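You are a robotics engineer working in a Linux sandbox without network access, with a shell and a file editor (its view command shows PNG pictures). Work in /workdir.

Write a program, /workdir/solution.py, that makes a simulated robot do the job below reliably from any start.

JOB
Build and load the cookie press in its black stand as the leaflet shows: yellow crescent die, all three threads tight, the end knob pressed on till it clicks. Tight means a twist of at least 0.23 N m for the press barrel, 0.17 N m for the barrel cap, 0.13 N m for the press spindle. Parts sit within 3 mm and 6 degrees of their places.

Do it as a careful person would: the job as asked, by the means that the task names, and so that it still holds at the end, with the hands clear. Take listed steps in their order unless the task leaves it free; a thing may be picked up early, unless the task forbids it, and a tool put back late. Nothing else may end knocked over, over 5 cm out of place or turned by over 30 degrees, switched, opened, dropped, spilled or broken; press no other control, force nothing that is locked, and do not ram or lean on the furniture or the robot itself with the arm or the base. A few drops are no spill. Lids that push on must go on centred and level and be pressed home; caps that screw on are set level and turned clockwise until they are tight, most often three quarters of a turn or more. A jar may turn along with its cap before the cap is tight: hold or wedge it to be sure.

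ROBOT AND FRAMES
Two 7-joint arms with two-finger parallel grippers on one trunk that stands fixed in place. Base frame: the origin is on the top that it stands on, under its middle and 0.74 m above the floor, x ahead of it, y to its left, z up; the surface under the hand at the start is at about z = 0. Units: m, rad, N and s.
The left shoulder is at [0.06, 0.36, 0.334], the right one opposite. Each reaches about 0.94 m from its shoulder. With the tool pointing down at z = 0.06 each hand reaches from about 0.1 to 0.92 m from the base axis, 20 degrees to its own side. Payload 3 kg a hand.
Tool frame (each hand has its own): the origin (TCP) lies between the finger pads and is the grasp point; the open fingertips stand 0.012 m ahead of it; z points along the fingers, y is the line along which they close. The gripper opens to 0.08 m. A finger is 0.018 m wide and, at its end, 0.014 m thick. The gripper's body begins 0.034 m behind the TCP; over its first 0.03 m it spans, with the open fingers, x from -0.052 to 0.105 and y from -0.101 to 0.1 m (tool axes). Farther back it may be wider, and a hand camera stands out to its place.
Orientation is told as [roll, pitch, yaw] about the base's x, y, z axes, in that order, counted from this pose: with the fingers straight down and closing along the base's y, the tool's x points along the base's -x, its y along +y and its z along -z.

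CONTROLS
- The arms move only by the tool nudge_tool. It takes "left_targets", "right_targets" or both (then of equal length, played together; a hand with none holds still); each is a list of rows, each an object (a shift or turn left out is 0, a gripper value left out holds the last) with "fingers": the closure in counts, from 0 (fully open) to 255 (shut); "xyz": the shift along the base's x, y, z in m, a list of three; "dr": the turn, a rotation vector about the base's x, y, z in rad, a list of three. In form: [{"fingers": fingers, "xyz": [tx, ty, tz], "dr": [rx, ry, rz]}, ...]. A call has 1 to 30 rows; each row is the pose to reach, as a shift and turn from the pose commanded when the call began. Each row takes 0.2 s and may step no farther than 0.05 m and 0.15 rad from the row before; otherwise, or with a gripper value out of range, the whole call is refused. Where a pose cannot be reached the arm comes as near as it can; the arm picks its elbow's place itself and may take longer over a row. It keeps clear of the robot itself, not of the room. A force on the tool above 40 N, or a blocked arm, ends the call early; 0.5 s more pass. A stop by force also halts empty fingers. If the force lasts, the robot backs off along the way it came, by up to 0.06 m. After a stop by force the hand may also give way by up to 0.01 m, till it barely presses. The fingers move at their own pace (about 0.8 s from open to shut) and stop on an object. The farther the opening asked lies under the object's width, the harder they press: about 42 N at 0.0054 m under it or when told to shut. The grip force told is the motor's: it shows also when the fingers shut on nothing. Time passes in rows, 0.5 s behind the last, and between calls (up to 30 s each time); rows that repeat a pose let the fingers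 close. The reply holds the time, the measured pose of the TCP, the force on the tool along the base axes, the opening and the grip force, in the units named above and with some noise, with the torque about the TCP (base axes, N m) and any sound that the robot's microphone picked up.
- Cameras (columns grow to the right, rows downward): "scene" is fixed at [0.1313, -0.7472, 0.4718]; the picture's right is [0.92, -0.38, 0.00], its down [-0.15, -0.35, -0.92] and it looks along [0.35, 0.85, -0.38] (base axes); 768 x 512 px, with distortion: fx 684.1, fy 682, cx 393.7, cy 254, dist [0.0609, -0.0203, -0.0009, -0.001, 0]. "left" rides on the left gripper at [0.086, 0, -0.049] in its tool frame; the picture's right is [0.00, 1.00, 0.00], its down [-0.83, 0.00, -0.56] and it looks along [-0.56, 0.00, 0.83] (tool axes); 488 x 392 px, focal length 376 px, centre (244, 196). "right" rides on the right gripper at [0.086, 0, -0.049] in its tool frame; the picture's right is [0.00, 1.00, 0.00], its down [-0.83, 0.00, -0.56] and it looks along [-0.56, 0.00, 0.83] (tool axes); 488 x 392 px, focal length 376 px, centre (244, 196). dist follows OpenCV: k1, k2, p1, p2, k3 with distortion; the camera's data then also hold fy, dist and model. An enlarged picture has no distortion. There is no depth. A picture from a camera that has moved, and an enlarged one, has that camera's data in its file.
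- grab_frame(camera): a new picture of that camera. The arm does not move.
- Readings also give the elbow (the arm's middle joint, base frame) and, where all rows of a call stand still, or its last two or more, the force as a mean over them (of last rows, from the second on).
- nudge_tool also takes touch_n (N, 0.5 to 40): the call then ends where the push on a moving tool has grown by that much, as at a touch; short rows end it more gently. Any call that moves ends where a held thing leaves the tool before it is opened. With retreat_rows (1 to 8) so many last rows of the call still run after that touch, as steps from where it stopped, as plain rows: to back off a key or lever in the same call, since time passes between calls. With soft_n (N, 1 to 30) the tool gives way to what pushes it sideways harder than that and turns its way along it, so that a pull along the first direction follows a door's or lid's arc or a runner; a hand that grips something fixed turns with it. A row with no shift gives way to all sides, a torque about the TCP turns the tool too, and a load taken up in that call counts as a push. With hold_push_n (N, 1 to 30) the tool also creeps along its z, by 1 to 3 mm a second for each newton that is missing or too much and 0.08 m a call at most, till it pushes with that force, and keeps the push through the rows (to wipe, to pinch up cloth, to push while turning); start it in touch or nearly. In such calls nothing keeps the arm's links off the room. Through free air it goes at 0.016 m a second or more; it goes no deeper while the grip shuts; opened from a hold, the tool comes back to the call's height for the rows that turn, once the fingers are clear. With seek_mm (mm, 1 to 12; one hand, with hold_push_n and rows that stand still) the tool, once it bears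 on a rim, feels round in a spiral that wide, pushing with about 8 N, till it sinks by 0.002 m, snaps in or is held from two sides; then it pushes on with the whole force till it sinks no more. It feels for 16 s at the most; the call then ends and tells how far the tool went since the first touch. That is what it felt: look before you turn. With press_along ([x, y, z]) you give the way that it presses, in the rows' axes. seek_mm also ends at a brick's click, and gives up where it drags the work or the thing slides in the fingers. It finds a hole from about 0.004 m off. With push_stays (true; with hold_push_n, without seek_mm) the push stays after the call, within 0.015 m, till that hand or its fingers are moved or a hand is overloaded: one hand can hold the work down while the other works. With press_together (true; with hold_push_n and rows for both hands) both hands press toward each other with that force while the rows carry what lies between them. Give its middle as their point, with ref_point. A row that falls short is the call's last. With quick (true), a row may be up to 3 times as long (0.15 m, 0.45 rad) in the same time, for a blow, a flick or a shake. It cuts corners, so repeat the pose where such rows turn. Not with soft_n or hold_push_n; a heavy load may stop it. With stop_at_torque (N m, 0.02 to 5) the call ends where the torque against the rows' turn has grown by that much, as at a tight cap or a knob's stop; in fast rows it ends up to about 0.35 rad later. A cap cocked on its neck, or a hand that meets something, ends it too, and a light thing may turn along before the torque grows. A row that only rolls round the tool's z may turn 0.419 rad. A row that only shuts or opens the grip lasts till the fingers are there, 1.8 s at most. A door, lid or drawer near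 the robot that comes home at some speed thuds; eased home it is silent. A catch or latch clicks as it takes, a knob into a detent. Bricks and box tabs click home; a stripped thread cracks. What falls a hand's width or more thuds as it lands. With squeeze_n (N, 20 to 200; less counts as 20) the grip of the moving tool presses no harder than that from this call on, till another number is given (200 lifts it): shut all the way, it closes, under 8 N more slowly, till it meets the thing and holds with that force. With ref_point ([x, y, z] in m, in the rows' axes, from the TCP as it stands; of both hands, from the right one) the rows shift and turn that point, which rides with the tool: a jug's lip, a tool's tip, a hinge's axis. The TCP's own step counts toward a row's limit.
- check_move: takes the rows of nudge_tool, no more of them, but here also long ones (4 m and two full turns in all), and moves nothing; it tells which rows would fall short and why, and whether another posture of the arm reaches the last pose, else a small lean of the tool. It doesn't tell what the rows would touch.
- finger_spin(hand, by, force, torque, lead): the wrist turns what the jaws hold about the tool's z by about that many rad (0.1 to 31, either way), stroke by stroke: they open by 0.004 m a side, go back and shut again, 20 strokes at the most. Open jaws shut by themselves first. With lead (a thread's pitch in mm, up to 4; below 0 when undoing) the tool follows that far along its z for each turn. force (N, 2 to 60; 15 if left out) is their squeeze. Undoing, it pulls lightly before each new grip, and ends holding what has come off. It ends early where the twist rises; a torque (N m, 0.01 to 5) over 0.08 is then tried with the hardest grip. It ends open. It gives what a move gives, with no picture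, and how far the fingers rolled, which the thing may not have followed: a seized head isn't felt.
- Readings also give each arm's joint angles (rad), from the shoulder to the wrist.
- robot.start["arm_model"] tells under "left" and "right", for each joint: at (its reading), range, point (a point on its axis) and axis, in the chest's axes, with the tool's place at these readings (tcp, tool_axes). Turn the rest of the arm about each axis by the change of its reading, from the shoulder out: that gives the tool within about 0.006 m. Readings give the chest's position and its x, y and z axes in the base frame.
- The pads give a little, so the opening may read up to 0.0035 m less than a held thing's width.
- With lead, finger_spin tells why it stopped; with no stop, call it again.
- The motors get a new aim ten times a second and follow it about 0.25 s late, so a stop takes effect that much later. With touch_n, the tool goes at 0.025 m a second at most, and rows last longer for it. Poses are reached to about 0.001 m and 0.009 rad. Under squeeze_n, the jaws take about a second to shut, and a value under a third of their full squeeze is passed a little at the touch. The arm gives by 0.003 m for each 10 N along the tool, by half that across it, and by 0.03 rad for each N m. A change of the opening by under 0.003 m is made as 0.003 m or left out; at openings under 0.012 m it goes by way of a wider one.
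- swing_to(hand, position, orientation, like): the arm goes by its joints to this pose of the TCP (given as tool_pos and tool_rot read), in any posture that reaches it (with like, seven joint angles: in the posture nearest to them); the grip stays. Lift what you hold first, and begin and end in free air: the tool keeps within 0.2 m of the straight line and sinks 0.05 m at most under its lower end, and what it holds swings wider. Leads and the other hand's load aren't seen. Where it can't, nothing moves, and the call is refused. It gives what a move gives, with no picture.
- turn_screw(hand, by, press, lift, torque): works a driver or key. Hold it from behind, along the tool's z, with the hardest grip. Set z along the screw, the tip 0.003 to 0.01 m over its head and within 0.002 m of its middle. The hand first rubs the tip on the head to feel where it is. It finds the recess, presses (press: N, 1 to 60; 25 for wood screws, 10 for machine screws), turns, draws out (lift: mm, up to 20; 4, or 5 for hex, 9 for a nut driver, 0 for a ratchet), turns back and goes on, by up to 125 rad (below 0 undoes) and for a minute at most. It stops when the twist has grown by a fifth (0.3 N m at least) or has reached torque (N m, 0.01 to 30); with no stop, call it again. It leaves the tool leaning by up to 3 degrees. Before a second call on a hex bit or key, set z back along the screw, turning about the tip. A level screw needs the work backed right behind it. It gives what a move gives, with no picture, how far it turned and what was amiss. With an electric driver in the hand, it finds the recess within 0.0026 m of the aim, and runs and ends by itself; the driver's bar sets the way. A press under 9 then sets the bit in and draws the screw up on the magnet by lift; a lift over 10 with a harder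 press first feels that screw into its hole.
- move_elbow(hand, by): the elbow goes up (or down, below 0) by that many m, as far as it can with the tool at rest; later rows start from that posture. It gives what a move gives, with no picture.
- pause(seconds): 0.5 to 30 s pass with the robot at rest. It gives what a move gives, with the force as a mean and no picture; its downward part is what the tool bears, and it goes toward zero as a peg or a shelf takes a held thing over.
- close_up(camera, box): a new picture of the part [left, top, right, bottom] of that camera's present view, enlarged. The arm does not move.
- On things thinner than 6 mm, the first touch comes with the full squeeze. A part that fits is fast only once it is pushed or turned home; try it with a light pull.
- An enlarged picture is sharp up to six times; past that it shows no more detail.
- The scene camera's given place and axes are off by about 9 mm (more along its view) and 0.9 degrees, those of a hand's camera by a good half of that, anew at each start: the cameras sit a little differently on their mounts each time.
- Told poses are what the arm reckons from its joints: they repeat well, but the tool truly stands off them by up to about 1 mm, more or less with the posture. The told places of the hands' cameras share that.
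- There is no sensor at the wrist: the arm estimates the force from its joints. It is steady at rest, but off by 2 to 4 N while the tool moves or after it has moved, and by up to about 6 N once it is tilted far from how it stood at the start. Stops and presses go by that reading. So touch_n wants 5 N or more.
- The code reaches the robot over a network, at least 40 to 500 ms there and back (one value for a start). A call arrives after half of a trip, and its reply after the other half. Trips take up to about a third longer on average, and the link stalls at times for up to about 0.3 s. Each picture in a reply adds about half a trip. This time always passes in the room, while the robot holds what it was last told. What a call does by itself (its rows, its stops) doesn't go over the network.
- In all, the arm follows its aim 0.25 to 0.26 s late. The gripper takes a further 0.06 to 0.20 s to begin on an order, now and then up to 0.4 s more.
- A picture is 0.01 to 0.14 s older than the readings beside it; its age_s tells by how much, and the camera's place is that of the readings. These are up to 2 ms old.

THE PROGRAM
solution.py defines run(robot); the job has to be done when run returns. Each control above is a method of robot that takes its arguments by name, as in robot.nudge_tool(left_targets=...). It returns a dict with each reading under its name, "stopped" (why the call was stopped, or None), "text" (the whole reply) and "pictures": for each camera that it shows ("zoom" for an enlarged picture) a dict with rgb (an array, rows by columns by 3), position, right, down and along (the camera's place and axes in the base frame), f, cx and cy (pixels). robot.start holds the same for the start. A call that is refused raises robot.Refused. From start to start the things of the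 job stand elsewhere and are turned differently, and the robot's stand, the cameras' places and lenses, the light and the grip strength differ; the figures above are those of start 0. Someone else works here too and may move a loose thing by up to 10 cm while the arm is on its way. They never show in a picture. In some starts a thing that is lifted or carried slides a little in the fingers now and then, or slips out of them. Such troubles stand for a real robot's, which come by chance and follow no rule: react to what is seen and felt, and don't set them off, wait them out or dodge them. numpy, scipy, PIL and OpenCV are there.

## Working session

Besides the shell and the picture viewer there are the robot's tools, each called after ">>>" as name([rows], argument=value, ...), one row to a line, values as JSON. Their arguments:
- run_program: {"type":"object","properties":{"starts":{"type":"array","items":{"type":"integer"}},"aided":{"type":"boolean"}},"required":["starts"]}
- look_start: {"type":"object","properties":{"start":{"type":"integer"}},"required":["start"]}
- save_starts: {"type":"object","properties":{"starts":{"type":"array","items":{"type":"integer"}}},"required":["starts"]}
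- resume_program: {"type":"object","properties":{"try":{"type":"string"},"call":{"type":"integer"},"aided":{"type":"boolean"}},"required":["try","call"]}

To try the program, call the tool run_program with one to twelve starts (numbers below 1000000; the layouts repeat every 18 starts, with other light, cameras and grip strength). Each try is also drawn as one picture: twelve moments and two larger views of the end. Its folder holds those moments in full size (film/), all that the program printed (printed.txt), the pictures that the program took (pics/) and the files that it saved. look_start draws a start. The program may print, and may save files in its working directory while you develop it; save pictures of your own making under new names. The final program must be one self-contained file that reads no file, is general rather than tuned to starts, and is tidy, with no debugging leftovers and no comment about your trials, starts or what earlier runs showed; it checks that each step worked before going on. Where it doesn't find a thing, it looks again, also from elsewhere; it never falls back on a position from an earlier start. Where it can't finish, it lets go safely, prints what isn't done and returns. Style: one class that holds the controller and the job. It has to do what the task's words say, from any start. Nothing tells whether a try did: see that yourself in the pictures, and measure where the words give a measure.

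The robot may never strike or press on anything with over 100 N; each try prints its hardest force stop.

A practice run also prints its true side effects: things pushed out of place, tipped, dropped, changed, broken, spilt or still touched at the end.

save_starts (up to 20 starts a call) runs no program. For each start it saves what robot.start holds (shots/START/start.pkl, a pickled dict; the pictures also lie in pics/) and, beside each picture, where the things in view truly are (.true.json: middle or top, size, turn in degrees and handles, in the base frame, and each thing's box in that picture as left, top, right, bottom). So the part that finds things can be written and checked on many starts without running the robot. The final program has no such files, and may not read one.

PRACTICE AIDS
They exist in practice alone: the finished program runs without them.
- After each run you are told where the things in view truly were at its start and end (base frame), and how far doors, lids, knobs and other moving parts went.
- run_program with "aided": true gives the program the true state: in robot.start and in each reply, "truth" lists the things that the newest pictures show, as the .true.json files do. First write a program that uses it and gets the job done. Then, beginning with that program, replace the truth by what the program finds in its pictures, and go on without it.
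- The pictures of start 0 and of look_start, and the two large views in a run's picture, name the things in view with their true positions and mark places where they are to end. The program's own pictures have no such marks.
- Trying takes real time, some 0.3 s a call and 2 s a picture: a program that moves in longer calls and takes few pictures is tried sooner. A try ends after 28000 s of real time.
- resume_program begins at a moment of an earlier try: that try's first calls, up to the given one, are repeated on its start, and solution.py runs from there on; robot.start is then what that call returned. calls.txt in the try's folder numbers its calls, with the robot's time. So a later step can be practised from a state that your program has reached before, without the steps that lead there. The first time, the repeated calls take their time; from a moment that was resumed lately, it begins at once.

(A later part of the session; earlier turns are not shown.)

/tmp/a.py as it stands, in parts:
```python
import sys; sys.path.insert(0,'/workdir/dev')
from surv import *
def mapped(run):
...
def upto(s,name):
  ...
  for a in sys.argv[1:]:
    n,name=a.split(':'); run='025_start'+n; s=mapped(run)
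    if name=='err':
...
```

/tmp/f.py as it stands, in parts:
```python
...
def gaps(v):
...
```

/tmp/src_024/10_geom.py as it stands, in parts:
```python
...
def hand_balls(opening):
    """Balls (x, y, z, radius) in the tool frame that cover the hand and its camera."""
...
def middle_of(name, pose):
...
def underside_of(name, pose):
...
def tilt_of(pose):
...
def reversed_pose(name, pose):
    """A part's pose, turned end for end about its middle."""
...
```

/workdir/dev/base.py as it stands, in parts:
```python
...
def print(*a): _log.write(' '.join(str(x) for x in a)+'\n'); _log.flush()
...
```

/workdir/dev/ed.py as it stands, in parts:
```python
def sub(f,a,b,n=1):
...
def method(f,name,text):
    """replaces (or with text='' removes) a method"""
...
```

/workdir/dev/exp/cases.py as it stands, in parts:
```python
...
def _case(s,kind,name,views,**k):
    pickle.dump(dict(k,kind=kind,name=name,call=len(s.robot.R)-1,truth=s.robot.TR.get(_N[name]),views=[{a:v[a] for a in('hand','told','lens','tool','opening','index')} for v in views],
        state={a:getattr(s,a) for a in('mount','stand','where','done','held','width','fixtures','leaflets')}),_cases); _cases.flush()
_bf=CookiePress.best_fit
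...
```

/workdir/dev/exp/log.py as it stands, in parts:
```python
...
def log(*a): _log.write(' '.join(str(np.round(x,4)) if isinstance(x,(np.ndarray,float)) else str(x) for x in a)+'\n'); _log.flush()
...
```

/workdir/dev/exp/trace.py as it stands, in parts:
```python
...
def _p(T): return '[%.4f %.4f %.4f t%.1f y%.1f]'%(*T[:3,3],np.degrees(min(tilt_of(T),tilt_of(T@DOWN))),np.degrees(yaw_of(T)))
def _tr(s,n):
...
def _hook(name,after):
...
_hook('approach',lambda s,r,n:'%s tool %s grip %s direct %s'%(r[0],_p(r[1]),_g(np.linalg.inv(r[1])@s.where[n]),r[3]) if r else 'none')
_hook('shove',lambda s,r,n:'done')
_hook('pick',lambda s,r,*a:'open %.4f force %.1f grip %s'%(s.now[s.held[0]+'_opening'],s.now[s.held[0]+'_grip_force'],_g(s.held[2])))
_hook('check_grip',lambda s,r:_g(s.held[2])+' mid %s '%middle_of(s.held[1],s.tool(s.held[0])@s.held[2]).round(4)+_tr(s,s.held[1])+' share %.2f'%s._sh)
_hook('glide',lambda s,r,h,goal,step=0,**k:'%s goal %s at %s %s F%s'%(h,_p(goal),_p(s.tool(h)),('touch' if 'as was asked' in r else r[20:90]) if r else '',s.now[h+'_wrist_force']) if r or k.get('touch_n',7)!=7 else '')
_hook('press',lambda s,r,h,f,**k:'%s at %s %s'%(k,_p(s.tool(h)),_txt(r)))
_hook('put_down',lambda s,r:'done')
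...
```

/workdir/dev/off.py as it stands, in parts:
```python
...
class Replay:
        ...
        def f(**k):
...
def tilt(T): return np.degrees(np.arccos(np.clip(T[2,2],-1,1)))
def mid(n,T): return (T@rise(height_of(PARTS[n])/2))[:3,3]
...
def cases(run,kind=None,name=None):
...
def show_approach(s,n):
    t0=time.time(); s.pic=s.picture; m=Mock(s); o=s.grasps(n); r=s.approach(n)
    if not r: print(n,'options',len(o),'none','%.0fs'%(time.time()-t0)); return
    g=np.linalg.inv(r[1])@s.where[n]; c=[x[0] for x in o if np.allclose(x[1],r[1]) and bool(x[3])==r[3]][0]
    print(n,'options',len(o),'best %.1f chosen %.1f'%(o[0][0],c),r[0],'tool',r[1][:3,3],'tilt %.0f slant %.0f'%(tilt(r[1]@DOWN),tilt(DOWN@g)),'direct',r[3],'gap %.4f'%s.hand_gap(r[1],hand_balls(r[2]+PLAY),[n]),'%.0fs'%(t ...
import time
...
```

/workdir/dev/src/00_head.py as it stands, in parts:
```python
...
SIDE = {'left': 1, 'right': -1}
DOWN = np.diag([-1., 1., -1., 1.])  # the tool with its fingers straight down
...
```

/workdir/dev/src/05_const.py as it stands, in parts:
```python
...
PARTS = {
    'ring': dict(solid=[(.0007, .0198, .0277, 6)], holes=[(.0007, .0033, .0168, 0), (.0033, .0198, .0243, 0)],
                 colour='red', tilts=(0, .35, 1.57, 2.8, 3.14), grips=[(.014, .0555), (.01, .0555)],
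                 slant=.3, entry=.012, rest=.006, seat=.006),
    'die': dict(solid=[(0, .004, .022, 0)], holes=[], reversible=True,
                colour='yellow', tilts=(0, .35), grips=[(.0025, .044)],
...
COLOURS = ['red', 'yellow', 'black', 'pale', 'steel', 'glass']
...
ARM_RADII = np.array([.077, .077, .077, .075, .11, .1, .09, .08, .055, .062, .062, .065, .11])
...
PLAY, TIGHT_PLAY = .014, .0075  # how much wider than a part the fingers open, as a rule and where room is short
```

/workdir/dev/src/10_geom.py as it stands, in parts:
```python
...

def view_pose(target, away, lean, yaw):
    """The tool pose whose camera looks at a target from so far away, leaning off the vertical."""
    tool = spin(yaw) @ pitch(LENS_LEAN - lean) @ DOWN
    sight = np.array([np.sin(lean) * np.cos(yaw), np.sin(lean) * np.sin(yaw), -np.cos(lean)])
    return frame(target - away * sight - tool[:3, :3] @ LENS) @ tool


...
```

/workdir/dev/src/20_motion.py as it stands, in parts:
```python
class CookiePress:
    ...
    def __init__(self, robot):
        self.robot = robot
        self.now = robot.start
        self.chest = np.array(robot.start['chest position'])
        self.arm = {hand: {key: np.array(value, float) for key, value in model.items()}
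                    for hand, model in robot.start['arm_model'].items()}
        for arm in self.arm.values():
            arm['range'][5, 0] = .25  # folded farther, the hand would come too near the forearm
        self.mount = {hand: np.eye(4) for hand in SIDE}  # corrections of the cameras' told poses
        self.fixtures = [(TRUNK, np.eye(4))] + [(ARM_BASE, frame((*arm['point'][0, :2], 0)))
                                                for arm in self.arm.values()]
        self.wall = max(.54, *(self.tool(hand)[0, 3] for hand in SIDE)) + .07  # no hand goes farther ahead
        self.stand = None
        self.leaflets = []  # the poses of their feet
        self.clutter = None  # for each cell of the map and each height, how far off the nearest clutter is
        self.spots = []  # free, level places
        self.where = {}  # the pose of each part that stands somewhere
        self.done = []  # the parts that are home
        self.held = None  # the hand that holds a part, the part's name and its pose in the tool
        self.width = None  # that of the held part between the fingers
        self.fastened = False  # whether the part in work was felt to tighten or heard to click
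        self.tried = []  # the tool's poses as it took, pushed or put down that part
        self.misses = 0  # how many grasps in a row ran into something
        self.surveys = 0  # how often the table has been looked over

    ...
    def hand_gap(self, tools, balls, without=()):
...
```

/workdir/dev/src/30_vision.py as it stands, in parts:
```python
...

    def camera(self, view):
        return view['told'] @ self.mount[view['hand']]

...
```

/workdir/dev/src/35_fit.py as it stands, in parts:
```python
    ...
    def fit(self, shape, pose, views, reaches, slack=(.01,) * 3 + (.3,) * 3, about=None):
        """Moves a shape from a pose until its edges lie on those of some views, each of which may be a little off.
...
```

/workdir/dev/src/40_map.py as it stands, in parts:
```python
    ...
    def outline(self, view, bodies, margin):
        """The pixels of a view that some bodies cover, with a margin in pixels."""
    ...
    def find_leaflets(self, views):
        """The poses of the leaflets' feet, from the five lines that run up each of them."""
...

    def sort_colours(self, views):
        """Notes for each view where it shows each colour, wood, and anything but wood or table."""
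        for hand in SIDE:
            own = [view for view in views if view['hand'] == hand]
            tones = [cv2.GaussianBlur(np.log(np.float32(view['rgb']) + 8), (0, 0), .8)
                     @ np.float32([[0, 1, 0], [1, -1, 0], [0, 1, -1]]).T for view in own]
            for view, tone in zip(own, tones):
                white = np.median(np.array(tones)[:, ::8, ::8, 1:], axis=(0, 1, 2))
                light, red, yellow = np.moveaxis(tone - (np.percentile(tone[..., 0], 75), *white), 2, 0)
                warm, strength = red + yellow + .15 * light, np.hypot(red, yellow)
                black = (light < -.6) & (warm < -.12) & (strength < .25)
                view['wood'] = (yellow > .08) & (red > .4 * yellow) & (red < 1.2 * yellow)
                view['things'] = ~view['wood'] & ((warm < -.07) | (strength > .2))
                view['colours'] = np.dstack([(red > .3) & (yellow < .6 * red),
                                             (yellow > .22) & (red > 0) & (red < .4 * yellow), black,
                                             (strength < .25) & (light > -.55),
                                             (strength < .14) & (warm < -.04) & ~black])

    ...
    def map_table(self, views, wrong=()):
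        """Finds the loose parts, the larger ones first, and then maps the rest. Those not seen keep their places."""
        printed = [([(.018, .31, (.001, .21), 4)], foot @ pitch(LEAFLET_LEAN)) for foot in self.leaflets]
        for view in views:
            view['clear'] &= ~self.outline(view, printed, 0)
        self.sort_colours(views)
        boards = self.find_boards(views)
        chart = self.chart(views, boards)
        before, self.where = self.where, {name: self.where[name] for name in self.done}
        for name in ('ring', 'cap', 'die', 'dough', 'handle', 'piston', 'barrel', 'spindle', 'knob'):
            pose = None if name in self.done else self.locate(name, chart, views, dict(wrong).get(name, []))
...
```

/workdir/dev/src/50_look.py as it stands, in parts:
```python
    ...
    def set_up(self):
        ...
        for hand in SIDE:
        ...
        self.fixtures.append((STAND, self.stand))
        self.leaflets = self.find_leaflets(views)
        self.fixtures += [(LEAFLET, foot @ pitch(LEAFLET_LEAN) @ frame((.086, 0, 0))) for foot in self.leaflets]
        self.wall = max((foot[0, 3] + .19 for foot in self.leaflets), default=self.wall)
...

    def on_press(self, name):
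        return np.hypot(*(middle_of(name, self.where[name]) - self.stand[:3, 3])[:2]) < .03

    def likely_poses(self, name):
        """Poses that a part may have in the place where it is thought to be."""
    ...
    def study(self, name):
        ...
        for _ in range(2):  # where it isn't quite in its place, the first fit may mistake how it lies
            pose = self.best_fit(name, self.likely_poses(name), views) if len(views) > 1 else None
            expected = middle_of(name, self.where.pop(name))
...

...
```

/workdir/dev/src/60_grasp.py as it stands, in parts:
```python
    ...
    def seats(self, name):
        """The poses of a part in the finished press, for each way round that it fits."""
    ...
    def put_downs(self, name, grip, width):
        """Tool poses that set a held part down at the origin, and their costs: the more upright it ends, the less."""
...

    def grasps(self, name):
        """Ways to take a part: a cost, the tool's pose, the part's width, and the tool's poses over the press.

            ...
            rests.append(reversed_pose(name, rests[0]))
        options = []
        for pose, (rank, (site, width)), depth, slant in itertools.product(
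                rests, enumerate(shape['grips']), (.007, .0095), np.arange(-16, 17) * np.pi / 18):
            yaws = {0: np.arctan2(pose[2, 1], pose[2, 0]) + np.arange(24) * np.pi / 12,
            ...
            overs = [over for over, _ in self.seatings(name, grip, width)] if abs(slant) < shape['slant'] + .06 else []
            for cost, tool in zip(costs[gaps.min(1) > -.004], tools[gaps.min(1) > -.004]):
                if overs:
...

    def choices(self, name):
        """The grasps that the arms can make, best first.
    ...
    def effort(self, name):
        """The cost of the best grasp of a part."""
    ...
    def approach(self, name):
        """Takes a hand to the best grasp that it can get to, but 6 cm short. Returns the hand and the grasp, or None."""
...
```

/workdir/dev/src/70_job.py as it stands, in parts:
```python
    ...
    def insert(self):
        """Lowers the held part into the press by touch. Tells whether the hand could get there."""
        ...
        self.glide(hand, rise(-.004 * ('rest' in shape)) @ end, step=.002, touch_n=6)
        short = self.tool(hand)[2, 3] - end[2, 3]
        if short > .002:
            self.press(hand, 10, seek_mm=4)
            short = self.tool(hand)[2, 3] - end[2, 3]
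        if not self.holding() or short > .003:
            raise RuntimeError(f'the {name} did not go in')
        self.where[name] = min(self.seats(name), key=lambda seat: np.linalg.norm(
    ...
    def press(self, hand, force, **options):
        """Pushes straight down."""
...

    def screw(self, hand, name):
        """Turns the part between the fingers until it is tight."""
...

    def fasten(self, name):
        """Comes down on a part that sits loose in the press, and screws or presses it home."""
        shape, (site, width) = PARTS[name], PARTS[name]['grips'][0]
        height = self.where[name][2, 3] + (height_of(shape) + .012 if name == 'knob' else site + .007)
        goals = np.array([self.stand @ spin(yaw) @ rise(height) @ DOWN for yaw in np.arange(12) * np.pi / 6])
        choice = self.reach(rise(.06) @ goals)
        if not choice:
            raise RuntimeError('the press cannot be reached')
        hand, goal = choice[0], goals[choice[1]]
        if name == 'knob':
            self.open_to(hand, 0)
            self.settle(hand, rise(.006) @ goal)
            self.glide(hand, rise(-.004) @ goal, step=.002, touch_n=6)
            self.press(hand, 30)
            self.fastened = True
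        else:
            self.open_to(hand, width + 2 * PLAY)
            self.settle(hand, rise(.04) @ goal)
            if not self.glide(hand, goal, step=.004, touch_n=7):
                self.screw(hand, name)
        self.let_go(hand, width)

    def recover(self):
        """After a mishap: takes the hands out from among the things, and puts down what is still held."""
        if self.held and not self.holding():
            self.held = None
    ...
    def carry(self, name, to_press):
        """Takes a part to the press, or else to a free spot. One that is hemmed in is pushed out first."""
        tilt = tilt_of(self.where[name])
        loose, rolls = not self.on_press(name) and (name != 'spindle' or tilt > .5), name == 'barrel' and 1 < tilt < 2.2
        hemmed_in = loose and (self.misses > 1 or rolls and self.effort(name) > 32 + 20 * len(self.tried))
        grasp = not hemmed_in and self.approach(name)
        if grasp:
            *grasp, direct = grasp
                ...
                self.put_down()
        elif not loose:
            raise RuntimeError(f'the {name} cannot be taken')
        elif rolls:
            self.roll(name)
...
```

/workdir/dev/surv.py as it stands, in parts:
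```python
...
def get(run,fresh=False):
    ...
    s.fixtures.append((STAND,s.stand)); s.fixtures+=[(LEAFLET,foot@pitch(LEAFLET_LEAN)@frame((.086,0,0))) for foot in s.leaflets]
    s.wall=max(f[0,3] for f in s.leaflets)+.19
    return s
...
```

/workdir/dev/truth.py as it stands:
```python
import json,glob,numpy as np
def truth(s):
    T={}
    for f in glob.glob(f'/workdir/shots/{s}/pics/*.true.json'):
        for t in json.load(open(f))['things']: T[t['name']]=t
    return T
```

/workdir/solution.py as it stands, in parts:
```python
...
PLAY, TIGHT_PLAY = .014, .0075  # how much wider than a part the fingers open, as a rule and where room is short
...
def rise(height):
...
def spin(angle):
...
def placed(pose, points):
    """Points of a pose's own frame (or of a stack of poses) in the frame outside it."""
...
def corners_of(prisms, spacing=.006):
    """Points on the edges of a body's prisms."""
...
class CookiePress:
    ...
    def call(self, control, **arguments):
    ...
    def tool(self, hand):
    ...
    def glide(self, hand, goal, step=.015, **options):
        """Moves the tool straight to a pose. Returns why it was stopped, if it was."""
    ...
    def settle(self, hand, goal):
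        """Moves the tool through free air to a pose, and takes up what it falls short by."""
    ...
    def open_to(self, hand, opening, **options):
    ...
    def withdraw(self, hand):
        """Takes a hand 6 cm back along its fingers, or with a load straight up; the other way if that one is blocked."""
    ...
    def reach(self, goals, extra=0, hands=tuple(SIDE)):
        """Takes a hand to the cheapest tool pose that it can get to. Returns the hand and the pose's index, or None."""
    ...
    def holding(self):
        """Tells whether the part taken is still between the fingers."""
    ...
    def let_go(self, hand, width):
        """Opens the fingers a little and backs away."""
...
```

```bash
cd /workdir; cat > /tmp/e4.py <<'E'
import sys; sys.path.insert(0,'/workdir/dev')
from ed import *
sub('70_job.py',"""        tilt = tilt_of(self.where[name])
        loose, rolls = not self.on_press(name) and (name != 'spindle' or tilt > .5), name == 'barrel' and 1 < tilt < 2.2
        hemmed_in = loose and (self.misses > 1 or rolls and self.effort(name) > 32 + 20 * len(self.tried))
        grasp = not hemmed_in and self.approach(name)
""","""        loose = not self.on_press(name) and (name != 'spindle' or tilt_of(self.where[name]) > .5)
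        grasp = not (loose and self.misses > 1) and self.approach(name)
""")
sub('70_job.py',"elif rolls:","elif self.rolls(name):")
sub('60_grasp.py',"    def grasps(self, name):",'''    def rolls(self, name):
        return name == 'barrel' and abs(self.where[name][2, 2]) < .5

    def grasps(self, name):''')
sub('60_grasp.py',"""        options = []
        for pose, (rank""","""        options = []
        least = 0 if self.rolls(name) and len(self.tried) < 2 else -.004  # the map errs on the safe side
        for pose, (rank""")
sub('60_grasp.py',"zip(costs[gaps.min(1) > -.004], tools[gaps.min(1) > -.004])","zip(costs[gaps.min(1) > least], tools[gaps.min(1) > least])")
E
python3 /tmp/e4.py; cat > /tmp/d.py <<'E'
import sys; sys.path.insert(0,'/tmp')
from a import *
for a in sys.argv[1:]:
    n,nm=a.split(':')
    s=mapped('025_start'+n); upto(s,nm); print(n,nm,mid(nm,s.where[nm]).round(3),'axis',s.where[nm][:3,2].round(2))
    for c,h,q,T,w,d in itertools.islice(s.choices(nm),3):
        g=np.linalg.inv(T)@s.where[nm]; dn=s.put_downs(nm,g,w)
        print('   %.1f'%c,h,T[:3,3].round(3),'tilt %.0f'%tilt(T@DOWN),'slant %.0f'%tilt(DOWN@g),'gap %.4f'%s.hand_gap(T,hand_balls(w+TIGHT_PLAY),[nm]),d,'down %.1f'%dn[0][0] if dn else '',q.round(1))
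E
python3 /tmp/d.py 9:barrel 14:barrel 15:barrel 16:barrel 16:knob 13:cap 8:handle
```

```text
9 barrel [0.274 0.379 0.034] axis [-0.13  0.99 -0.05]
   38.8 right [0.275 0.378 0.041] tilt 17 slant 100 gap 0.0055 False down 20.2 [ 1.   1.   0.3  1.1  0.1  1.  -0.5]
   38.8 right [0.274 0.391 0.041] tilt 17 slant 100 gap 0.0040 False down 20.2 [ 1.1  1.1  0.3  1.   0.   1.1 -0.5]
   39.1 right [0.276 0.377 0.041] tilt 23 slant 110 gap 0.0058 False down 20.3 [ 1.   0.9  0.3  1.4  0.2  0.7 -0.7]
14 barrel [0.342 0.469 0.026] axis [-0.88  0.47 -0.03]
15 barrel [0.319 0.422 0.031] axis [-0.5   0.85 -0.15]
   42.1 right [0.333 0.399 0.042] tilt 21 slant 120 gap 0.0066 False down 20.5 [ 1.   1.   0.3  1.3  0.1  0.7 -1.1]
   43.0 right [0.333 0.398 0.041] tilt 31 slant 130 gap 0.0093 False down 20.7 [ 1.2  0.9 -0.   1.3  0.8  0.7 -1.5]
   43.1 right [0.332 0.4   0.042] tilt 11 slant 110 gap 0.0010 False down 20.3 [ 1.   1.1  0.3  1.1 -0.1  0.9 -0.9]
16 barrel [0.354 0.461 0.026] axis [-0.96  0.26 -0.06]
   45.8 right [0.352 0.456 0.034] tilt 30 slant 90 gap 0.0020 False down 20.0 [ 0.7  1.3  0.8  1.1 -1.3  0.6 -1.1]
   48.9 right [0.352 0.456 0.034] tilt 30 slant 90 gap 0.0020 False down 20.0 [ 0.8  1.2  0.7  1.2 -1.1  0.5  2. ]
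   49.3 left [0.352 0.456 0.034] tilt 30 slant 90 gap 0.0020 False down 20.0 [-0.5 -0.1  0.3  3.  -1.7  0.4 -1.9]
16 knob [ 0.291 -0.282  0.006] axis [ 0.03 -0.1  -0.99]
   43.3 left [ 0.292 -0.284  0.014] tilt 14 slant 160 gap 0.0001 False down 23.7 [ 0.9  1.   0.5  1.2 -0.5  1.3 -3. ]
   43.9 left [ 0.292 -0.283  0.015] tilt 15 slant 160 gap 0.0009 False down 23.7 [ 0.9  1.   0.5  1.3 -0.4  1.2 -2.8]
   44.0 left [ 0.292 -0.283  0.016] tilt 14 slant 160 gap 0.0017 False down 23.7 [ 0.9  1.   0.5  1.2 -0.5  1.3 -3. ]
13 cap [0.353 0.064 0.022] axis [-0.01  0.04  1.  ]
   16.7 left [0.354 0.062 0.024] tilt 18 slant 20 gap 0.0028 False down 0.3 [ 0.1  0.4  0.6  2.4 -0.3  0.8 -3. ]
   16.7 left [0.354 0.062 0.024] tilt 18 slant 20 gap 0.0025 False down 0.3 [ 0.1  0.4  0.7  2.4 -0.4  0.8 -3.1]
   16.8 right [0.354 0.063 0.025] tilt 8 slant 10 gap 0.0007 False down 0.2 [-0.3  0.9  1.1  2.2 -1.   0.8 -1. ]
8 handle [ 0.193 -0.259  0.014] axis [-0.  0.  1.]
   20.5 left [ 0.198 -0.261  0.026] tilt 30 slant 30 gap 0.0012 False down 0.5 [0.9 0.9 0.4 1.4 0.1 1.2 0.8]
   25.8 left [ 0.196 -0.26   0.024] tilt 30 slant 30 gap -0.0003 False down 0.5 [0.9 0.9 0.4 1.4 0.1 1.2 0.8]
   76.9 left [ 0.198 -0.261  0.022] tilt 30 slant 30 gap -0.0028 False down 0.5 [0.9 0.9 0.4 1.4 0.1 1.2 0.8]
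```

```bash
cd /workdir; cat > dev/phantom.py <<'E'
"""fits part k+1 (absent) in the check views of part k, and the true parts in their own views"""
import sys; sys.path.insert(0,'/workdir/dev')
from off import *
def shares(s,name,views):
    sh=PARTS[name]; F=[s.fit(sh,p,views,(.006,.004,.003,.002,.0012,.0008)) for p in s.likely_poses(name)]
    e=.26 if sh.get('clear') else .44
    F=[((f-e).sum(),f.mean(),len(f),p) for p,f in F if underside_of(name,p)>-.005]
    return max(F,key=lambda f:f[0]),max(f[1] for f in F if f[2]>30)
for run in sys.argv[1:]:
    last={}
    for c in cases(run,'study'):
        if c['truth'] and np.hypot(*(np.array(c['truth']['centre'])-c['s'].stand[:3,3])[:2])<.01 and c['s'].on_press(c['name']): last[c['name']]=c
    names=list(PARTS)
    for k,c in last.items():
        s=c['s']; b,m=shares(s,k,c['views']); line='%s %-8s true %.0f %.2f n%d e%.1f'%(run[9:],k,b[0],b[1],b[2],1e3*np.linalg.norm(mid(k,b[3])-c['truth']['centre']))
        if k!='knob':
            n=names[names.index(k)+1]; s.where[k]=b[3]; s.done=list(s.done)+[k]; s.where[n]=s.seats(n)[0]; b,m=shares(s,n,c['views'])
            line+='  | phantom %-8s %.0f %.2f n%d max %.2f z %.3f t%.0f %s'%(n,b[0],b[1],b[2],m,b[3][2,3],tilt(b[3]),'!!!' if b[0]>0 else '')
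        print(line,flush=True)
E
(python3 dev/phantom.py 025_start12 025_start6 025_start8 > /tmp/o1 2>&1 & python3 dev/phantom.py 025_start15 025_start13 025_start16 > /tmp/o2 2>&1; wait); cat /tmp/o1 /tmp/o2
```

```text
12 ring     true 126 0.61 n725 e0.6  | phantom die      11 0.49 n214 max 0.50 z 0.019 t20 !!!
12 die      true 37 0.80 n102 e0.6  | phantom barrel   -8 0.25 n1044 max 0.25 z 0.043 t95 
12 barrel   true 217 0.49 n958 e1.0  | phantom dough    -0 0.00 n1 max 0.38 z 0.031 t90 
12 dough    true 33 0.71 n124 e2.0  | phantom piston   -21 0.33 n187 max 0.33 z 0.106 t177 
12 piston   true 104 0.76 n323 e0.1  | phantom cap      -71 0.23 n339 max 0.24 z 0.125 t90 
12 cap      true 184 0.77 n553 e0.6  | phantom spindle  -19 0.33 n169 max 0.33 z 0.124 t2 
12 spindle  true 76 0.64 n383 e1.3  | phantom handle   -86 0.24 n425 max 0.25 z 0.209 t89 
12 handle   true 85 0.59 n563 e0.9  | phantom knob     -23 0.34 n228 max 0.34 z 0.217 t86 
12 knob     true 39 0.64 n193 e0.5
6 ring     true 119 0.61 n700 e0.2  | phantom die      23 0.56 n194 max 0.56 z 0.016 t10 !!!
6 die      true 38 0.84 n96 e0.8  | phantom barrel   103 0.37 n952 max 0.37 z 0.041 t92 !!!
8 ring     true 151 0.65 n723 e1.2  | phantom die      17 0.53 n198 max 0.53 z 0.019 t7 !!!
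15 ring     true 155 0.65 n723 e0.3  | phantom die      17 0.53 n183 max 0.53 z 0.017 t13 !!!
15 die      true 33 0.65 n159 e0.6  | phantom barrel   -32 0.19 n461 max 0.22 z 0.006 t2 
15 barrel   true 206 0.47 n958 e0.8  | phantom dough    -0 0.00 n1 max 0.31 z 0.031 t90 
15 dough    true 28 0.67 n124 e2.3  | phantom piston   -26 0.31 n199 max 0.31 z 0.107 t177 
15 piston   true 96 0.74 n324 e0.8  | phantom cap      -88 0.20 n368 max 0.22 z 0.125 t94 
15 cap      true 171 0.75 n557 e0.5  | phantom spindle  -26 0.29 n178 max 0.29 z 0.124 t1 
15 spindle  true 52 0.57 n382 e1.9  | phantom handle   -92 0.26 n523 max 0.26 z 0.204 t86 
15 handle   true 78 0.58 n543 e0.5  | phantom knob     -10 0.40 n228 max 0.40 z 0.218 t91 
15 knob     true 46 0.68 n193 e0.1
13 ring     true 133 0.62 n721 e0.9  | phantom die      10 0.49 n202 max 0.50 z 0.019 t10 !!!
13 die      true 41 0.84 n104 e1.2  | phantom barrel   88 0.35 n943 max 0.35 z 0.043 t92 !!!
16 ring     true 168 0.66 n757 e1.0  | phantom die      23 0.55 n215 max 0.55 z 0.019 t17 !!!
16 die      true 37 0.76 n115 e1.7  | phantom barrel   49 0.30 n1172 max 0.30 z 0.040 t95 !!!
```

```bash
cd /workdir; cat > /tmp/e5.py <<'E'
import sys; sys.path.insert(0,'/workdir/dev')
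from ed import *
method('40_map.py','sort_colours','')
sub('30_vision.py',"    def camera(self, view):",'''    def balance(self, views):
        """Takes the hue that most of a survey shows, that of the table, for each camera's white."""
        self.white = {hand: np.median([tones(view['rgb'])[::8, ::8, 1:] for view in views if view['hand'] == hand],
                                      axis=(0, 1, 2)) for hand in SIDE}

    def sort_colours(self, view):
        """Notes where a view shows each colour, wood, and anything but wood or table."""
        tone = tones(view['rgb'])
        light, red, yellow = np.moveaxis(tone - (np.percentile(tone[..., 0], 75), *self.white[view['hand']]), 2, 0)
        warm, strength = red + yellow + .15 * light, np.hypot(red, yellow)
        black = (light < -.6) & (warm < -.12) & (strength < .25)
        view['wood'] = (yellow > .08) & (red > .4 * yellow) & (red < 1.2 * yellow)
        view['things'] = ~view['wood'] & ((warm < -.07) | (strength > .2))
        view['colours'] = np.dstack([(red > .3) & (yellow < .6 * red),
                                     (yellow > .22) & (red > 0) & (red < .4 * yellow), black,
                                     (strength < .25) & (light > -.55), (strength < .14) & (warm < -.04) & ~black])

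    def camera(self, view):''')
sub('10_geom.py',"def view_pose(",'''def tones(rgb):
    """A picture's brightness, red over green and green over blue, as logarithms."""
    return cv2.GaussianBlur(np.log(np.float32(rgb) + 8), (0, 0), .8) @ np.float32([[0, 1, 0], [1, -1, 0], [0, 1, -1]]).T


def view_pose(''')
sub('40_map.py',"""printed, 0)
        self.sort_colours(views)
""","""printed, 0)
            self.sort_colours(view)
""")
sub('20_motion.py',"        self.stand = None\n","        self.white = None  # each camera's colour cast\n        self.stand = None\n")
sub('50_look.py',"        self.leaflets = self.find_leaflets(views)\n","        self.balance(views)\n        self.leaflets = self.find_leaflets(views)\n")
method('35_fit.py','best_fit','''
    def believable(self, name, pose, views):
        """Tells whether a part can lie as a fit has it, and shows its colour there if that is a strong one."""
        shape = PARTS[name]
        if underside_of(name, pose) < -.005 or name == 'barrel' and self.on_press(name, pose) and abs(pose[2, 2]) < .8:
            return False
        if shape['colour'] not in ('red', 'yellow'):
            return True
        shown = [view['colours'][self.outline(view, [(shape['solid'], pose)], 0), COLOURS.index(shape['colour'])]
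                 for view in views]
        return any(pixels.sum() > .15 * len(pixels) for pixels in shown)

    def best_fit(self, name, poses, views):
        """The pose of a part that close views bear out best, starting from each of some. None if there is none."""
        shape = PARTS[name]
        fits = [self.fit(shape, pose, views, (.006, .004, .003, .002, .0012, .0008)) for pose in poses]
        enough = .26 if shape.get('clear') else .44
        for view in views:
            self.sort_colours(view)
        for pose, found in sorted(fits, key=lambda fit: (enough - fit[1]).sum()):
            if found.mean() > enough and self.believable(name, pose, views):
                return reversed_pose(name, pose) if shape.get('reversible') and pose[2, 2] < 0 else pose
        return None
''')
sub('50_look.py',"""    def on_press(self, name):
        return np.hypot(*(middle_of(name, self.where[name]) - self.stand[:3, 3])[:2]) < .03
""","""    def on_press(self, name, pose=None):
        middle = middle_of(name, self.where[name] if pose is None else pose)
        return np.hypot(*(middle - self.stand[:3, 3])[:2]) < .03
""")
sub('/workdir/dev/surv.py',"    s.wall=max","    s.balance(s.S)\n    s.wall=max")
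sub('/workdir/dev/exp/cases.py',"'leaflets')","'leaflets','white')")
E
python3 /tmp/e5.py; cat > dev/phantom.py <<'E'
"""fits part k+1 (absent) in the check views of part k; colour shares of true parts in all study views"""
import sys; sys.path.insert(0,'/workdir/dev')
from surv import *
def col(s,name,p,views):
    sh=PARTS[name]
    if sh['colour'] not in('red','yellow'): return ''
    return 'col '+' '.join('%.2f'%v['colours'][s.outline(v,[(sh['solid'],p)],0),COLOURS.index(sh['colour'])].mean() for v in views)
def shares(s,name,views):
    sh=PARTS[name]; F=[s.fit(sh,p,views,(.006,.004,.003,.002,.0012,.0008)) for p in s.likely_poses(name)]
    e=.26 if sh.get('clear') else .44
    F=[((f-e).sum(),f.mean(),len(f),p) for p,f in F if len(f)>30 and (s.believable(name,p,views) or name in('die','knob'))]
    return max(F,key=lambda f:f[0],default=(0,0,0,np.eye(4)))
for run in sys.argv[1:]:
    last={}; white=get(run).white; low={}
    for c in cases(run,'study'):
        s=c['s']; s.white=white; k=c['name']
        for v in c['views']: s.sort_colours(v)
        if c['truth'] and np.linalg.norm(mid(k,s.where[k])-c['truth']['centre'])<.006:
            if s.on_press(k): last[k]=c
            if col(s,k,s.where[k],c['views']): low.setdefault(k,[]).append(max(map(float,col(s,k,s.where[k],c['views']).split()[1:])))
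    print(run,{k:min(v) for k,v in low.items()})
    names=list(PARTS)
    for k,c in last.items():
        if k in('ring','die','handle'):
            s=c['s']; n=names[names.index(k)+1]; s.done=list(s.done)+[k]; s.where[n]=s.seats(n)[0]; b=shares(s,n,c['views'])
            print('   phantom %-8s %.0f %.2f n%d z %.3f t%.0f %s %s'%(n,b[0],b[1],b[2],b[3][2,3],tilt(b[3]),'!!!' if b[0]>0 else '',col(s,n,b[3],c['views'])),flush=True)
E
(python3 dev/phantom.py 025_start12 025_start6 025_start8 > /tmp/o1 2>&1 & python3 dev/phantom.py 025_start15 025_start13 025_start16 > /tmp/o2 2>&1; wait); cat /tmp/o1 /tmp/o2
```

```text
025_start12 {'ring': 0.81, 'die': 0.57, 'dough': 0.54, 'cap': 0.98, 'knob': 0.97}
   phantom die      12 0.50 n213 z 0.019 t20 !!! col 0.00 0.00
   phantom barrel   -12 0.24 n586 z 0.013 t6  
   phantom knob     -23 0.34 n228 z 0.217 t86  col 0.00 0.00
025_start6 {'ring': 0.82, 'die': 0.72}
   phantom die      22 0.57 n173 z 0.019 t8 !!! col 0.00 0.00
   phantom barrel   45 0.34 n544 z 0.013 t5 !!! 
025_start8 {'ring': 0.76, 'die': 0.92}
   phantom die      21 0.55 n202 z 0.018 t18 !!! col 0.00 0.00
025_start15 {'ring': 0.8, 'die': 0.55, 'dough': 0.53, 'cap': 0.98, 'knob': 0.99}
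   phantom die      18 0.54 n186 z 0.017 t12 !!! col 0.00 0.00
   phantom barrel   -32 0.19 n461 z 0.006 t2  
   phantom knob     -10 0.40 n228 z 0.218 t91  col 0.00 0.00
025_start13 {'ring': 0.83, 'die': 0.54}
   phantom die      22 0.57 n169 z 0.019 t10 !!! col 0.00 0.00
   phantom barrel   15 0.29 n473 z 0.012 t2 !!! 
025_start16 {'ring': 0.76, 'die': 0.58}
   phantom die      21 0.53 n225 z 0.019 t18 !!! col 0.00 0.00
   phantom barrel   -0 0.26 n463 z 0.108 t178  
```

```bash
cd /workdir; cat > /tmp/f.py <<'E'
import sys; sys.path.insert(0,'/workdir/dev')
from surv import *
for run in sys.argv[1:]:
    white=get(run).white; n=0
    for c in cases(run,'study','barrel'):
        s=c['s']; s.white=white; V=c['views']; n+=1
        if n>4: break
        F=[s.fit(PARTS['barrel'],p,V,(.006,.004,.003,.002,.0012,.0008)) for p in s.likely_poses('barrel')]
        F=sorted([f for f in F if s.believable('barrel',f[0],V)],key=lambda f:(.26-f[1]).sum())
        print(run[9:],c['call'],'press' if s.on_press('barrel') else '',' | '.join('%.2f n%d e%.0f t%.0f'%(f.mean(),len(f),1e3*np.linalg.norm(mid('barrel',p)-c['truth']['centre']),tilt(p)) for p,f in F[:1]+[x for x in F if x[0][:3,2]@F[0][0][:3,2]<.8][:1]),'true t',c['truth']['tilt'],flush=True)
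E
(python3 /tmp/f.py 025_start12 025_start6 > /tmp/o1 2>&1 & python3 /tmp/f.py 025_start15 025_start13 025_start16 > /tmp/o2 2>&1; wait); cat /tmp/o1 /tmp/o2; grep -h "study barrel" runs/02[0-5]*/log.txt | awk '{for(i=1;i<=NF;i++) if($i=="share") s=$(i+1); print (($0~/0\.06[01]?\] t[0-3] /)?"press":"loose"), s}' | sort | uniq -c | tr '\n' ';'
```

```text
12 183  0.39 n1962 e0 t94 | 0.31 n1962 e1 t87 true t 95
12 221  0.32 n1962 e2 t1 | 0.27 n1962 e2 t179 true t 0
12 221  0.40 n1962 e1 t1 | 0.31 n1962 e1 t180 true t 0
12 250 press 0.49 n958 e1 t0 | 0.33 n958 e2 t179 true t 0
6 157  0.17 n1776 e201 t179 | 0.18 n1962 e199 t94 true t 93
6 194  0.19 n1962 e193 t94 | 0.18 n1735 e195 t180 true t 93
6 204  0.26 n1962 e678 t179 | 0.26 n1962 e677 t95 true t 93
6 215  0.25 n1962 e219 t90 | 0.23 n1962 e218 t90 true t 93
15 136  0.35 n1962 e1 t99 | 0.25 n1962 e2 t81 true t 100
15 136  0.42 n1962 e1 t99 | 0.30 n1962 e1 t81 true t 100
15 170  0.37 n1962 e1 t93 | 0.26 n1962 e1 t88 true t 93
15 197  0.38 n1962 e1 t93 | 0.29 n1962 e1 t87 true t 93
13 142  0.18 n1962 e37 t93 | 0.15 n1962 e37 t94 true t 93
13 177  0.44 n1962 e1 t92 | 0.33 n1962 e1 t88 true t 93
13 187  0.44 n1962 e1 t92 | 0.32 n1962 e1 t88 true t 93
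13 233  0.42 n1962 e1 t92 | 0.30 n1962 e1 t88 true t 93
16 139  0.39 n1962 e1 t92 | 0.30 n1962 e0 t88 true t 93
16 195  0.37 n1962 e2 t92 | 0.28 n1962 e2 t88 true t 93
16 219  0.37 n1962 e2 t93 | 0.28 n1962 e2 t88 true t 93
16 241  0.38 n1962 e2 t93 | 0.29 n1962 e2 t87 true t 93
      2 loose 0.18;      1 loose 0.19;      1 loose 0.24;      3 loose 0.26;      1 loose 0.27;      2 loose 0.28;      7 loose 0.29;      5 loose 0.30;      2 loose 0.31;      1 loose 0.32;     12 loose 0.33;     11 loose 0.34;      5 loose 0.35;      4 loose 0.36;     13 loose 0.37;     10 loose 0.38;      7 loose 0.39;      2 loose 0.40;      4 loose 0.41;      2 loose 0.42;      1 press 0.38;      1 press 0.39;      3 press 0.40;      2 press 0.41;      1 press 0.43;
```

```bash
cd /workdir; cat > /tmp/e6.py <<'E'
import sys; sys.path.insert(0,'/workdir/dev')
from ed import *
sub('35_fit.py',"enough = .26 if","enough = .28 if")
method('70_job.py','fasten','''
    def fasten(self, name):
        """Comes down on a part that sits loose in the press, and screws or presses it home."""
        shape, pose, (site, width) = PARTS[name], self.where[name], PARTS[name]['grips'][0]
        top = placed(pose, corners_of(shape['solid']))[:, 2].max()
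        height = pose[2, 3] + site + .007 if 'twist' in shape else top + .012
        goals = np.array([self.stand @ spin(yaw) @ rise(height) @ DOWN for yaw in np.arange(12) * np.pi / 6])
        choice = self.reach(rise(.06) @ goals)
        if not choice:
            raise RuntimeError('the press cannot be reached')
        hand, goal = choice[0], goals[choice[1]]
        if 'twist' in shape:
            self.open_to(hand, width + 2 * PLAY)
            self.settle(hand, rise(.04) @ goal)
            if not self.glide(hand, goal, step=.004, touch_n=7):
                self.screw(hand, name)
            self.let_go(hand, width)
        else:
            self.open_to(hand, 0)
            self.settle(hand, rise(.006) @ goal)
            self.glide(hand, rise(-.004) @ goal, step=.002, touch_n=6)
            self.press(hand, 30 if name == 'knob' else 8)
            self.fastened = True
            self.withdraw(hand)
''')
sub('70_job.py',"""        elif not loose:
            raise""","""        elif name in ('die', 'piston') and self.on_press(name):  # it has stuck on its way down
            self.fasten(name)
        elif not loose:
            raise""")
sub('70_job.py',"""        short = self.tool(hand)[2, 3] - end[2, 3]
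        if short > .002:
            self.press(hand, 10, seek_mm=4)
            short = self.tool(hand)[2, 3] - end[2, 3]
        if not self.holding() or short > .003:
""","""        if self.tool(hand)[2, 3] > end[2, 3] + .002 and not shape.get('soft'):
            self.press(hand, 10, seek_mm=4)
        if self.tool(hand)[2, 3] > end[2, 3] + .003 and name in ('ring', 'handle'):
            self.turn_in(hand, end)
        if not self.holding() or self.tool(hand)[2, 3] > end[2, 3] + .003:
""")
sub('70_job.py',"    def screw(self, hand, name):",'''    def turn_in(self, hand, end):
        """Turns the held part clockwise under a light push, until its hexagon drops in."""
        self.settle(hand, rise(self.tool(hand)[2, 3] - end[2, 3] + .001) @ end)
        rows = [{'dr': [0, 0, -.036 * row]} for row in range(1, 31)]
        axis = (self.tool(hand) @ self.held[2] - self.tool(hand))[:3, 3]
        self.call('nudge_tool', **{hand + '_targets': rows}, hold_push_n=6, press_along=[0, 0, -1],
                  ref_point=list(axis), stop_at_torque=.12)
        self.press(hand, 8)

    def screw(self, hand, name):''')
sub('/workdir/dev/exp/trace.py',"_hook('shove',lambda s,r,n:'done')","_hook('shove',lambda s,r,n:'done')\n_hook('roll',lambda s,r,n:'done '+_tr(s,n))\n_hook('in_the_way',lambda s,r,n:r)\n_hook('fasten',lambda s,r,n:'done')\n_hook('turn_in',lambda s,r,h,e:_p(s.tool(h)))")
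E
python3 /tmp/e6.py; bash dev/build.sh dev/exp/log.py dev/exp/trace.py dev/exp/cases.py; python3 -m pyflakes solution.py 2>&1 | head
rm -rf runs/026_*/pics
```

```text
python3.13: No module named pyflakes
```

>>> run_program(starts=[9,14,16,6], aided=true)

```text
start 9: the program ran to its end; ended at 1444 s after 643 calls; force stops 0; side effects: none; picture: runs/027_start9/film.png
truly, at the start (base frame, m): nose ring middle [0.318, 0.217, 0.018], turned 77.0 degrees; crescent die middle [0.201, 0.321, 0.018], turned -93.0 degrees; dough log middle [0.263, 0.306, 0.034], turned -111.0 degrees; press piston middle [0.22, -0.261, 0.028], turned -126.0 degrees; cross handle middle [0.222, -0.084, 0.015], turned -37.0 degrees; press barrel middle [0.275, 0.38, 0.033], turned 98.0 degrees; barrel cap middle [0.344, -0.052, 0.023], turned 55.0 degrees; press spindle middle [0.284, -0.252, 0.063], turned -111.0 degrees; end knob middle [0.268, -0.189, 0.017], turned -49.0 degrees; cookie press leaflet middle [0.529, 0.043, 0.133], turned -86.0 degrees; thumb nut middle [0.41, 0.47, 0.008], turned -90.0 degrees; upper bearing block middle [0.343, 0.505, 0.019], turned -90.0 degrees; die board middle [0.246, 0.319, 0.008], turned -93.0 degrees; middle bearing block middle [0.275, 0.505, 0.021], turned -90.0 degrees; dough chute middle [0.42, 0.58, 0.017], turned -90.0 degrees; star die middle [0.205, 0.406, 0.018], turned -93.0 degrees
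truly, at the end (base frame, m): nose ring middle [0.28, 0.08, 0.016], turned 91.0 degrees; dough log middle [0.282, 0.079, 0.039], turned -121.0 degrees; press piston middle [0.28, 0.08, 0.085], turned -78.0 degrees; cross handle middle [0.28, 0.08, 0.198], turned -4.0 degrees; press barrel middle [0.28, 0.08, 0.06], turned -17.0 degrees; barrel cap middle [0.28, 0.08, 0.112], turned 43.0 degrees; press spindle middle [0.28, 0.08, 0.16], turned 118.0 degrees; end knob middle [0.28, 0.08, 0.214], turned 13.0 degrees; dough roller leaflet middle [0.584, 0.77, 0.133], turned -90.0 degrees; bridge bar middle [0.417, 0.77, 0.006], turned -90.0 degrees
Trying again: the fingers did not get round the die
Trying again: the knob is no longer where it was

start 14: the program ran to its end; ended at 1543 s after 674 calls; force stops 0; side effects: none; picture: runs/027_start14/film.png
truly, at the start (base frame, m): nose ring middle [0.322, 0.207, 0.018], turned -86.0 degrees; crescent die middle [0.214, 0.326, 0.018], turned -89.0 degrees; dough log middle [0.315, 0.341, 0.034], turned -166.0 degrees; press piston middle [0.366, -0.105, 0.025], turned 170.0 degrees; cross handle middle [0.251, -0.134, 0.015], turned 87.0 degrees; press barrel middle [0.344, 0.47, 0.025], turned 63.0 degrees; barrel cap middle [0.367, 0.038, 0.02], turned -77.0 degrees; press spindle middle [0.31, -0.16, 0.063], turned -90.0 degrees; end knob middle [0.283, -0.211, 0.012], turned 169.0 degrees; cookie press leaflet middle [0.562, 0.148, 0.133], turned -91.0 degrees; thumb nut middle [0.41, 0.52, 0.008], turned -90.0 degrees; upper bearing block middle [0.343, 0.555, 0.019], turned -90.0 degrees; dough chute middle [0.42, 0.63, 0.017], turned -90.0 degrees; die board middle [0.259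, 0.327, 0.008], turned -89.0 degrees; upper bearing block middle [0.343, 0.625, 0.019], turned -90.0 degrees; middle bearing block middle [0.275, 0.555, 0.021], turned -90.0 degrees
truly, at the end (base frame, m): nose ring middle [0.28, 0.13, 0.016], turned -92.0 degrees; crescent die middle [0.279, 0.13, 0.011], turned -31.0 degrees; dough log middle [0.28, 0.129, 0.039], turned -180.0 degrees; press piston middle [0.281, 0.13, 0.085], turned 172.0 degrees; cross handle middle [0.28, 0.13, 0.198], turned 78.0 degrees; press barrel middle [0.28, 0.13, 0.06], turned 110.0 degrees; barrel cap middle [0.28, 0.13, 0.112], turned -52.0 degrees; press spindle middle [0.28, 0.13, 0.16], turned -154.0 degrees; end knob middle [0.28, 0.13, 0.214], turned -145.0 degrees; dough roller leaflet middle [0.584, 0.82, 0.133], turned -90.0 degrees; bridge bar middle [0.417, 0.82, 0.006], turned -90.0 degrees
Trying again: the handle did not go in
Trying again: the handle did not go in
Trying again: the handle did not go in
Trying again: the handle did not go in

start 16: the program ran to its end; ended at 1684 s after 677 calls; force stops 0; side effects: none; picture: runs/027_start16/film.png
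truly, at the start (base frame, m): nose ring middle [0.379, 0.186, 0.017], turned -147.0 degrees; crescent die middle [0.237, 0.277, 0.018], turned -85.0 degrees; dough log middle [0.342, 0.298, 0.034], turned 1.0 degrees; press piston middle [0.22, -0.034, 0.024], turned -82.0 degrees; cross handle middle [0.29, -0.181, 0.015], turned -1.0 degrees; press barrel middle [0.354, 0.462, 0.025], turned 72.0 degrees; barrel cap middle [0.418, -0.023, 0.02], turned 162.0 degrees; press spindle middle [0.36, -0.21, 0.063], turned -90.0 degrees; end knob middle [0.291, -0.281, 0.009], turned -32.0 degrees; cookie press leaflet middle [0.606, 0.122, 0.133], turned -97.0 degrees; thumb nut middle [0.46, 0.47, 0.008], turned -90.0 degrees; upper bearing block middle [0.393, 0.505, 0.019], turned -90.0 degrees; dough chute middle [0.47, 0.58, 0.017], turned -90.0 degrees; middle bearing block middle [0.325, 0.507, 0.021], turned -93.0 degrees; upper bearing block middle [0.393, 0.575, 0.019], turned -90.0 degrees; die board middle [0.282, 0.282, 0.008], turned -85.0 degrees
truly, at the end (base frame, m): nose ring middle [0.33, 0.08, 0.016], turned -90.0 degrees; crescent die middle [0.33, 0.079, 0.011], turned -80.0 degrees; dough log middle [0.329, 0.078, 0.039], turned -14.0 degrees; press piston middle [0.33, 0.079, 0.085], turned -90.0 degrees; cross handle middle [0.33, 0.08, 0.198], turned -30.0 degrees; press barrel middle [0.33, 0.08, 0.06], turned 82.0 degrees; barrel cap middle [0.33, 0.08, 0.112], turned 163.0 degrees; press spindle middle [0.33, 0.08, 0.16], turned -140.0 degrees; end knob middle [0.33, 0.08, 0.214], turned -94.0 degrees; bridge bar middle [0.467, 0.77, 0.006], turned -90.0 degrees
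Trying again: the barrel cannot be reached
Trying again: the barrel cannot be reached
Trying again: the fingers did not get round the barrel
Trying again: the barrel did not come up with the hand
Trying again: the barrel did not go in

start 6: the program ran to its end; ended at 1445 s after 554 calls; force stops 0; side effects: none; picture: runs/027_start6/film.png
truly, at the start (base frame, m): nose ring middle [0.365, 0.049, 0.017], turned 146.0 degrees; crescent die middle [0.275, 0.185, 0.018], turned -90.0 degrees; dough log middle [0.352, 0.178, 0.034], turned -143.0 degrees; press piston middle [0.274, -0.324, 0.028], turned 156.0 degrees; cross handle middle [0.219, -0.135, 0.014], turned 105.0 degrees; press barrel middle [0.457, 0.329, 0.025], turned 48.0 degrees; barrel cap middle [0.405, -0.125, 0.02], turned 179.0 degrees; press spindle middle [0.328, -0.313, 0.063], turned -97.0 degrees; end knob middle [0.292, -0.122, 0.017], turned -121.0 degrees; cookie press leaflet middle [0.583, -0.038, 0.133], turned -95.0 degrees; thumb nut middle [0.46, 0.37, 0.008], turned -90.0 degrees; upper bearing block middle [0.393, 0.405, 0.019], turned -90.0 degrees; die board middle [0.32, 0.185, 0.008], turned -90.0 degrees; dough chute middle [0.47, 0.48, 0.017], turned -90.0 degrees; star die middle [0.275, 0.27, 0.018], turned -90.0 degrees; upper bearing block middle [0.393, 0.475, 0.019], turned -90.0 degrees
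truly, at the end (base frame, m): nose ring middle [0.33, -0.02, 0.016], turned 151.0 degrees; crescent die middle [0.331, -0.02, 0.011], turned -34.0 degrees; dough log middle [0.328, -0.021, 0.039], turned -177.0 degrees; cross handle middle [0.33, -0.02, 0.198], turned 174.0 degrees; press barrel middle [0.33, -0.02, 0.06], turned 164.0 degrees; barrel cap middle [0.33, -0.02, 0.112], turned 171.0 degrees; press spindle middle [0.33, -0.02, 0.16], turned -126.0 degrees; end knob middle [0.33, -0.02, 0.214], turned -119.0 degrees
```

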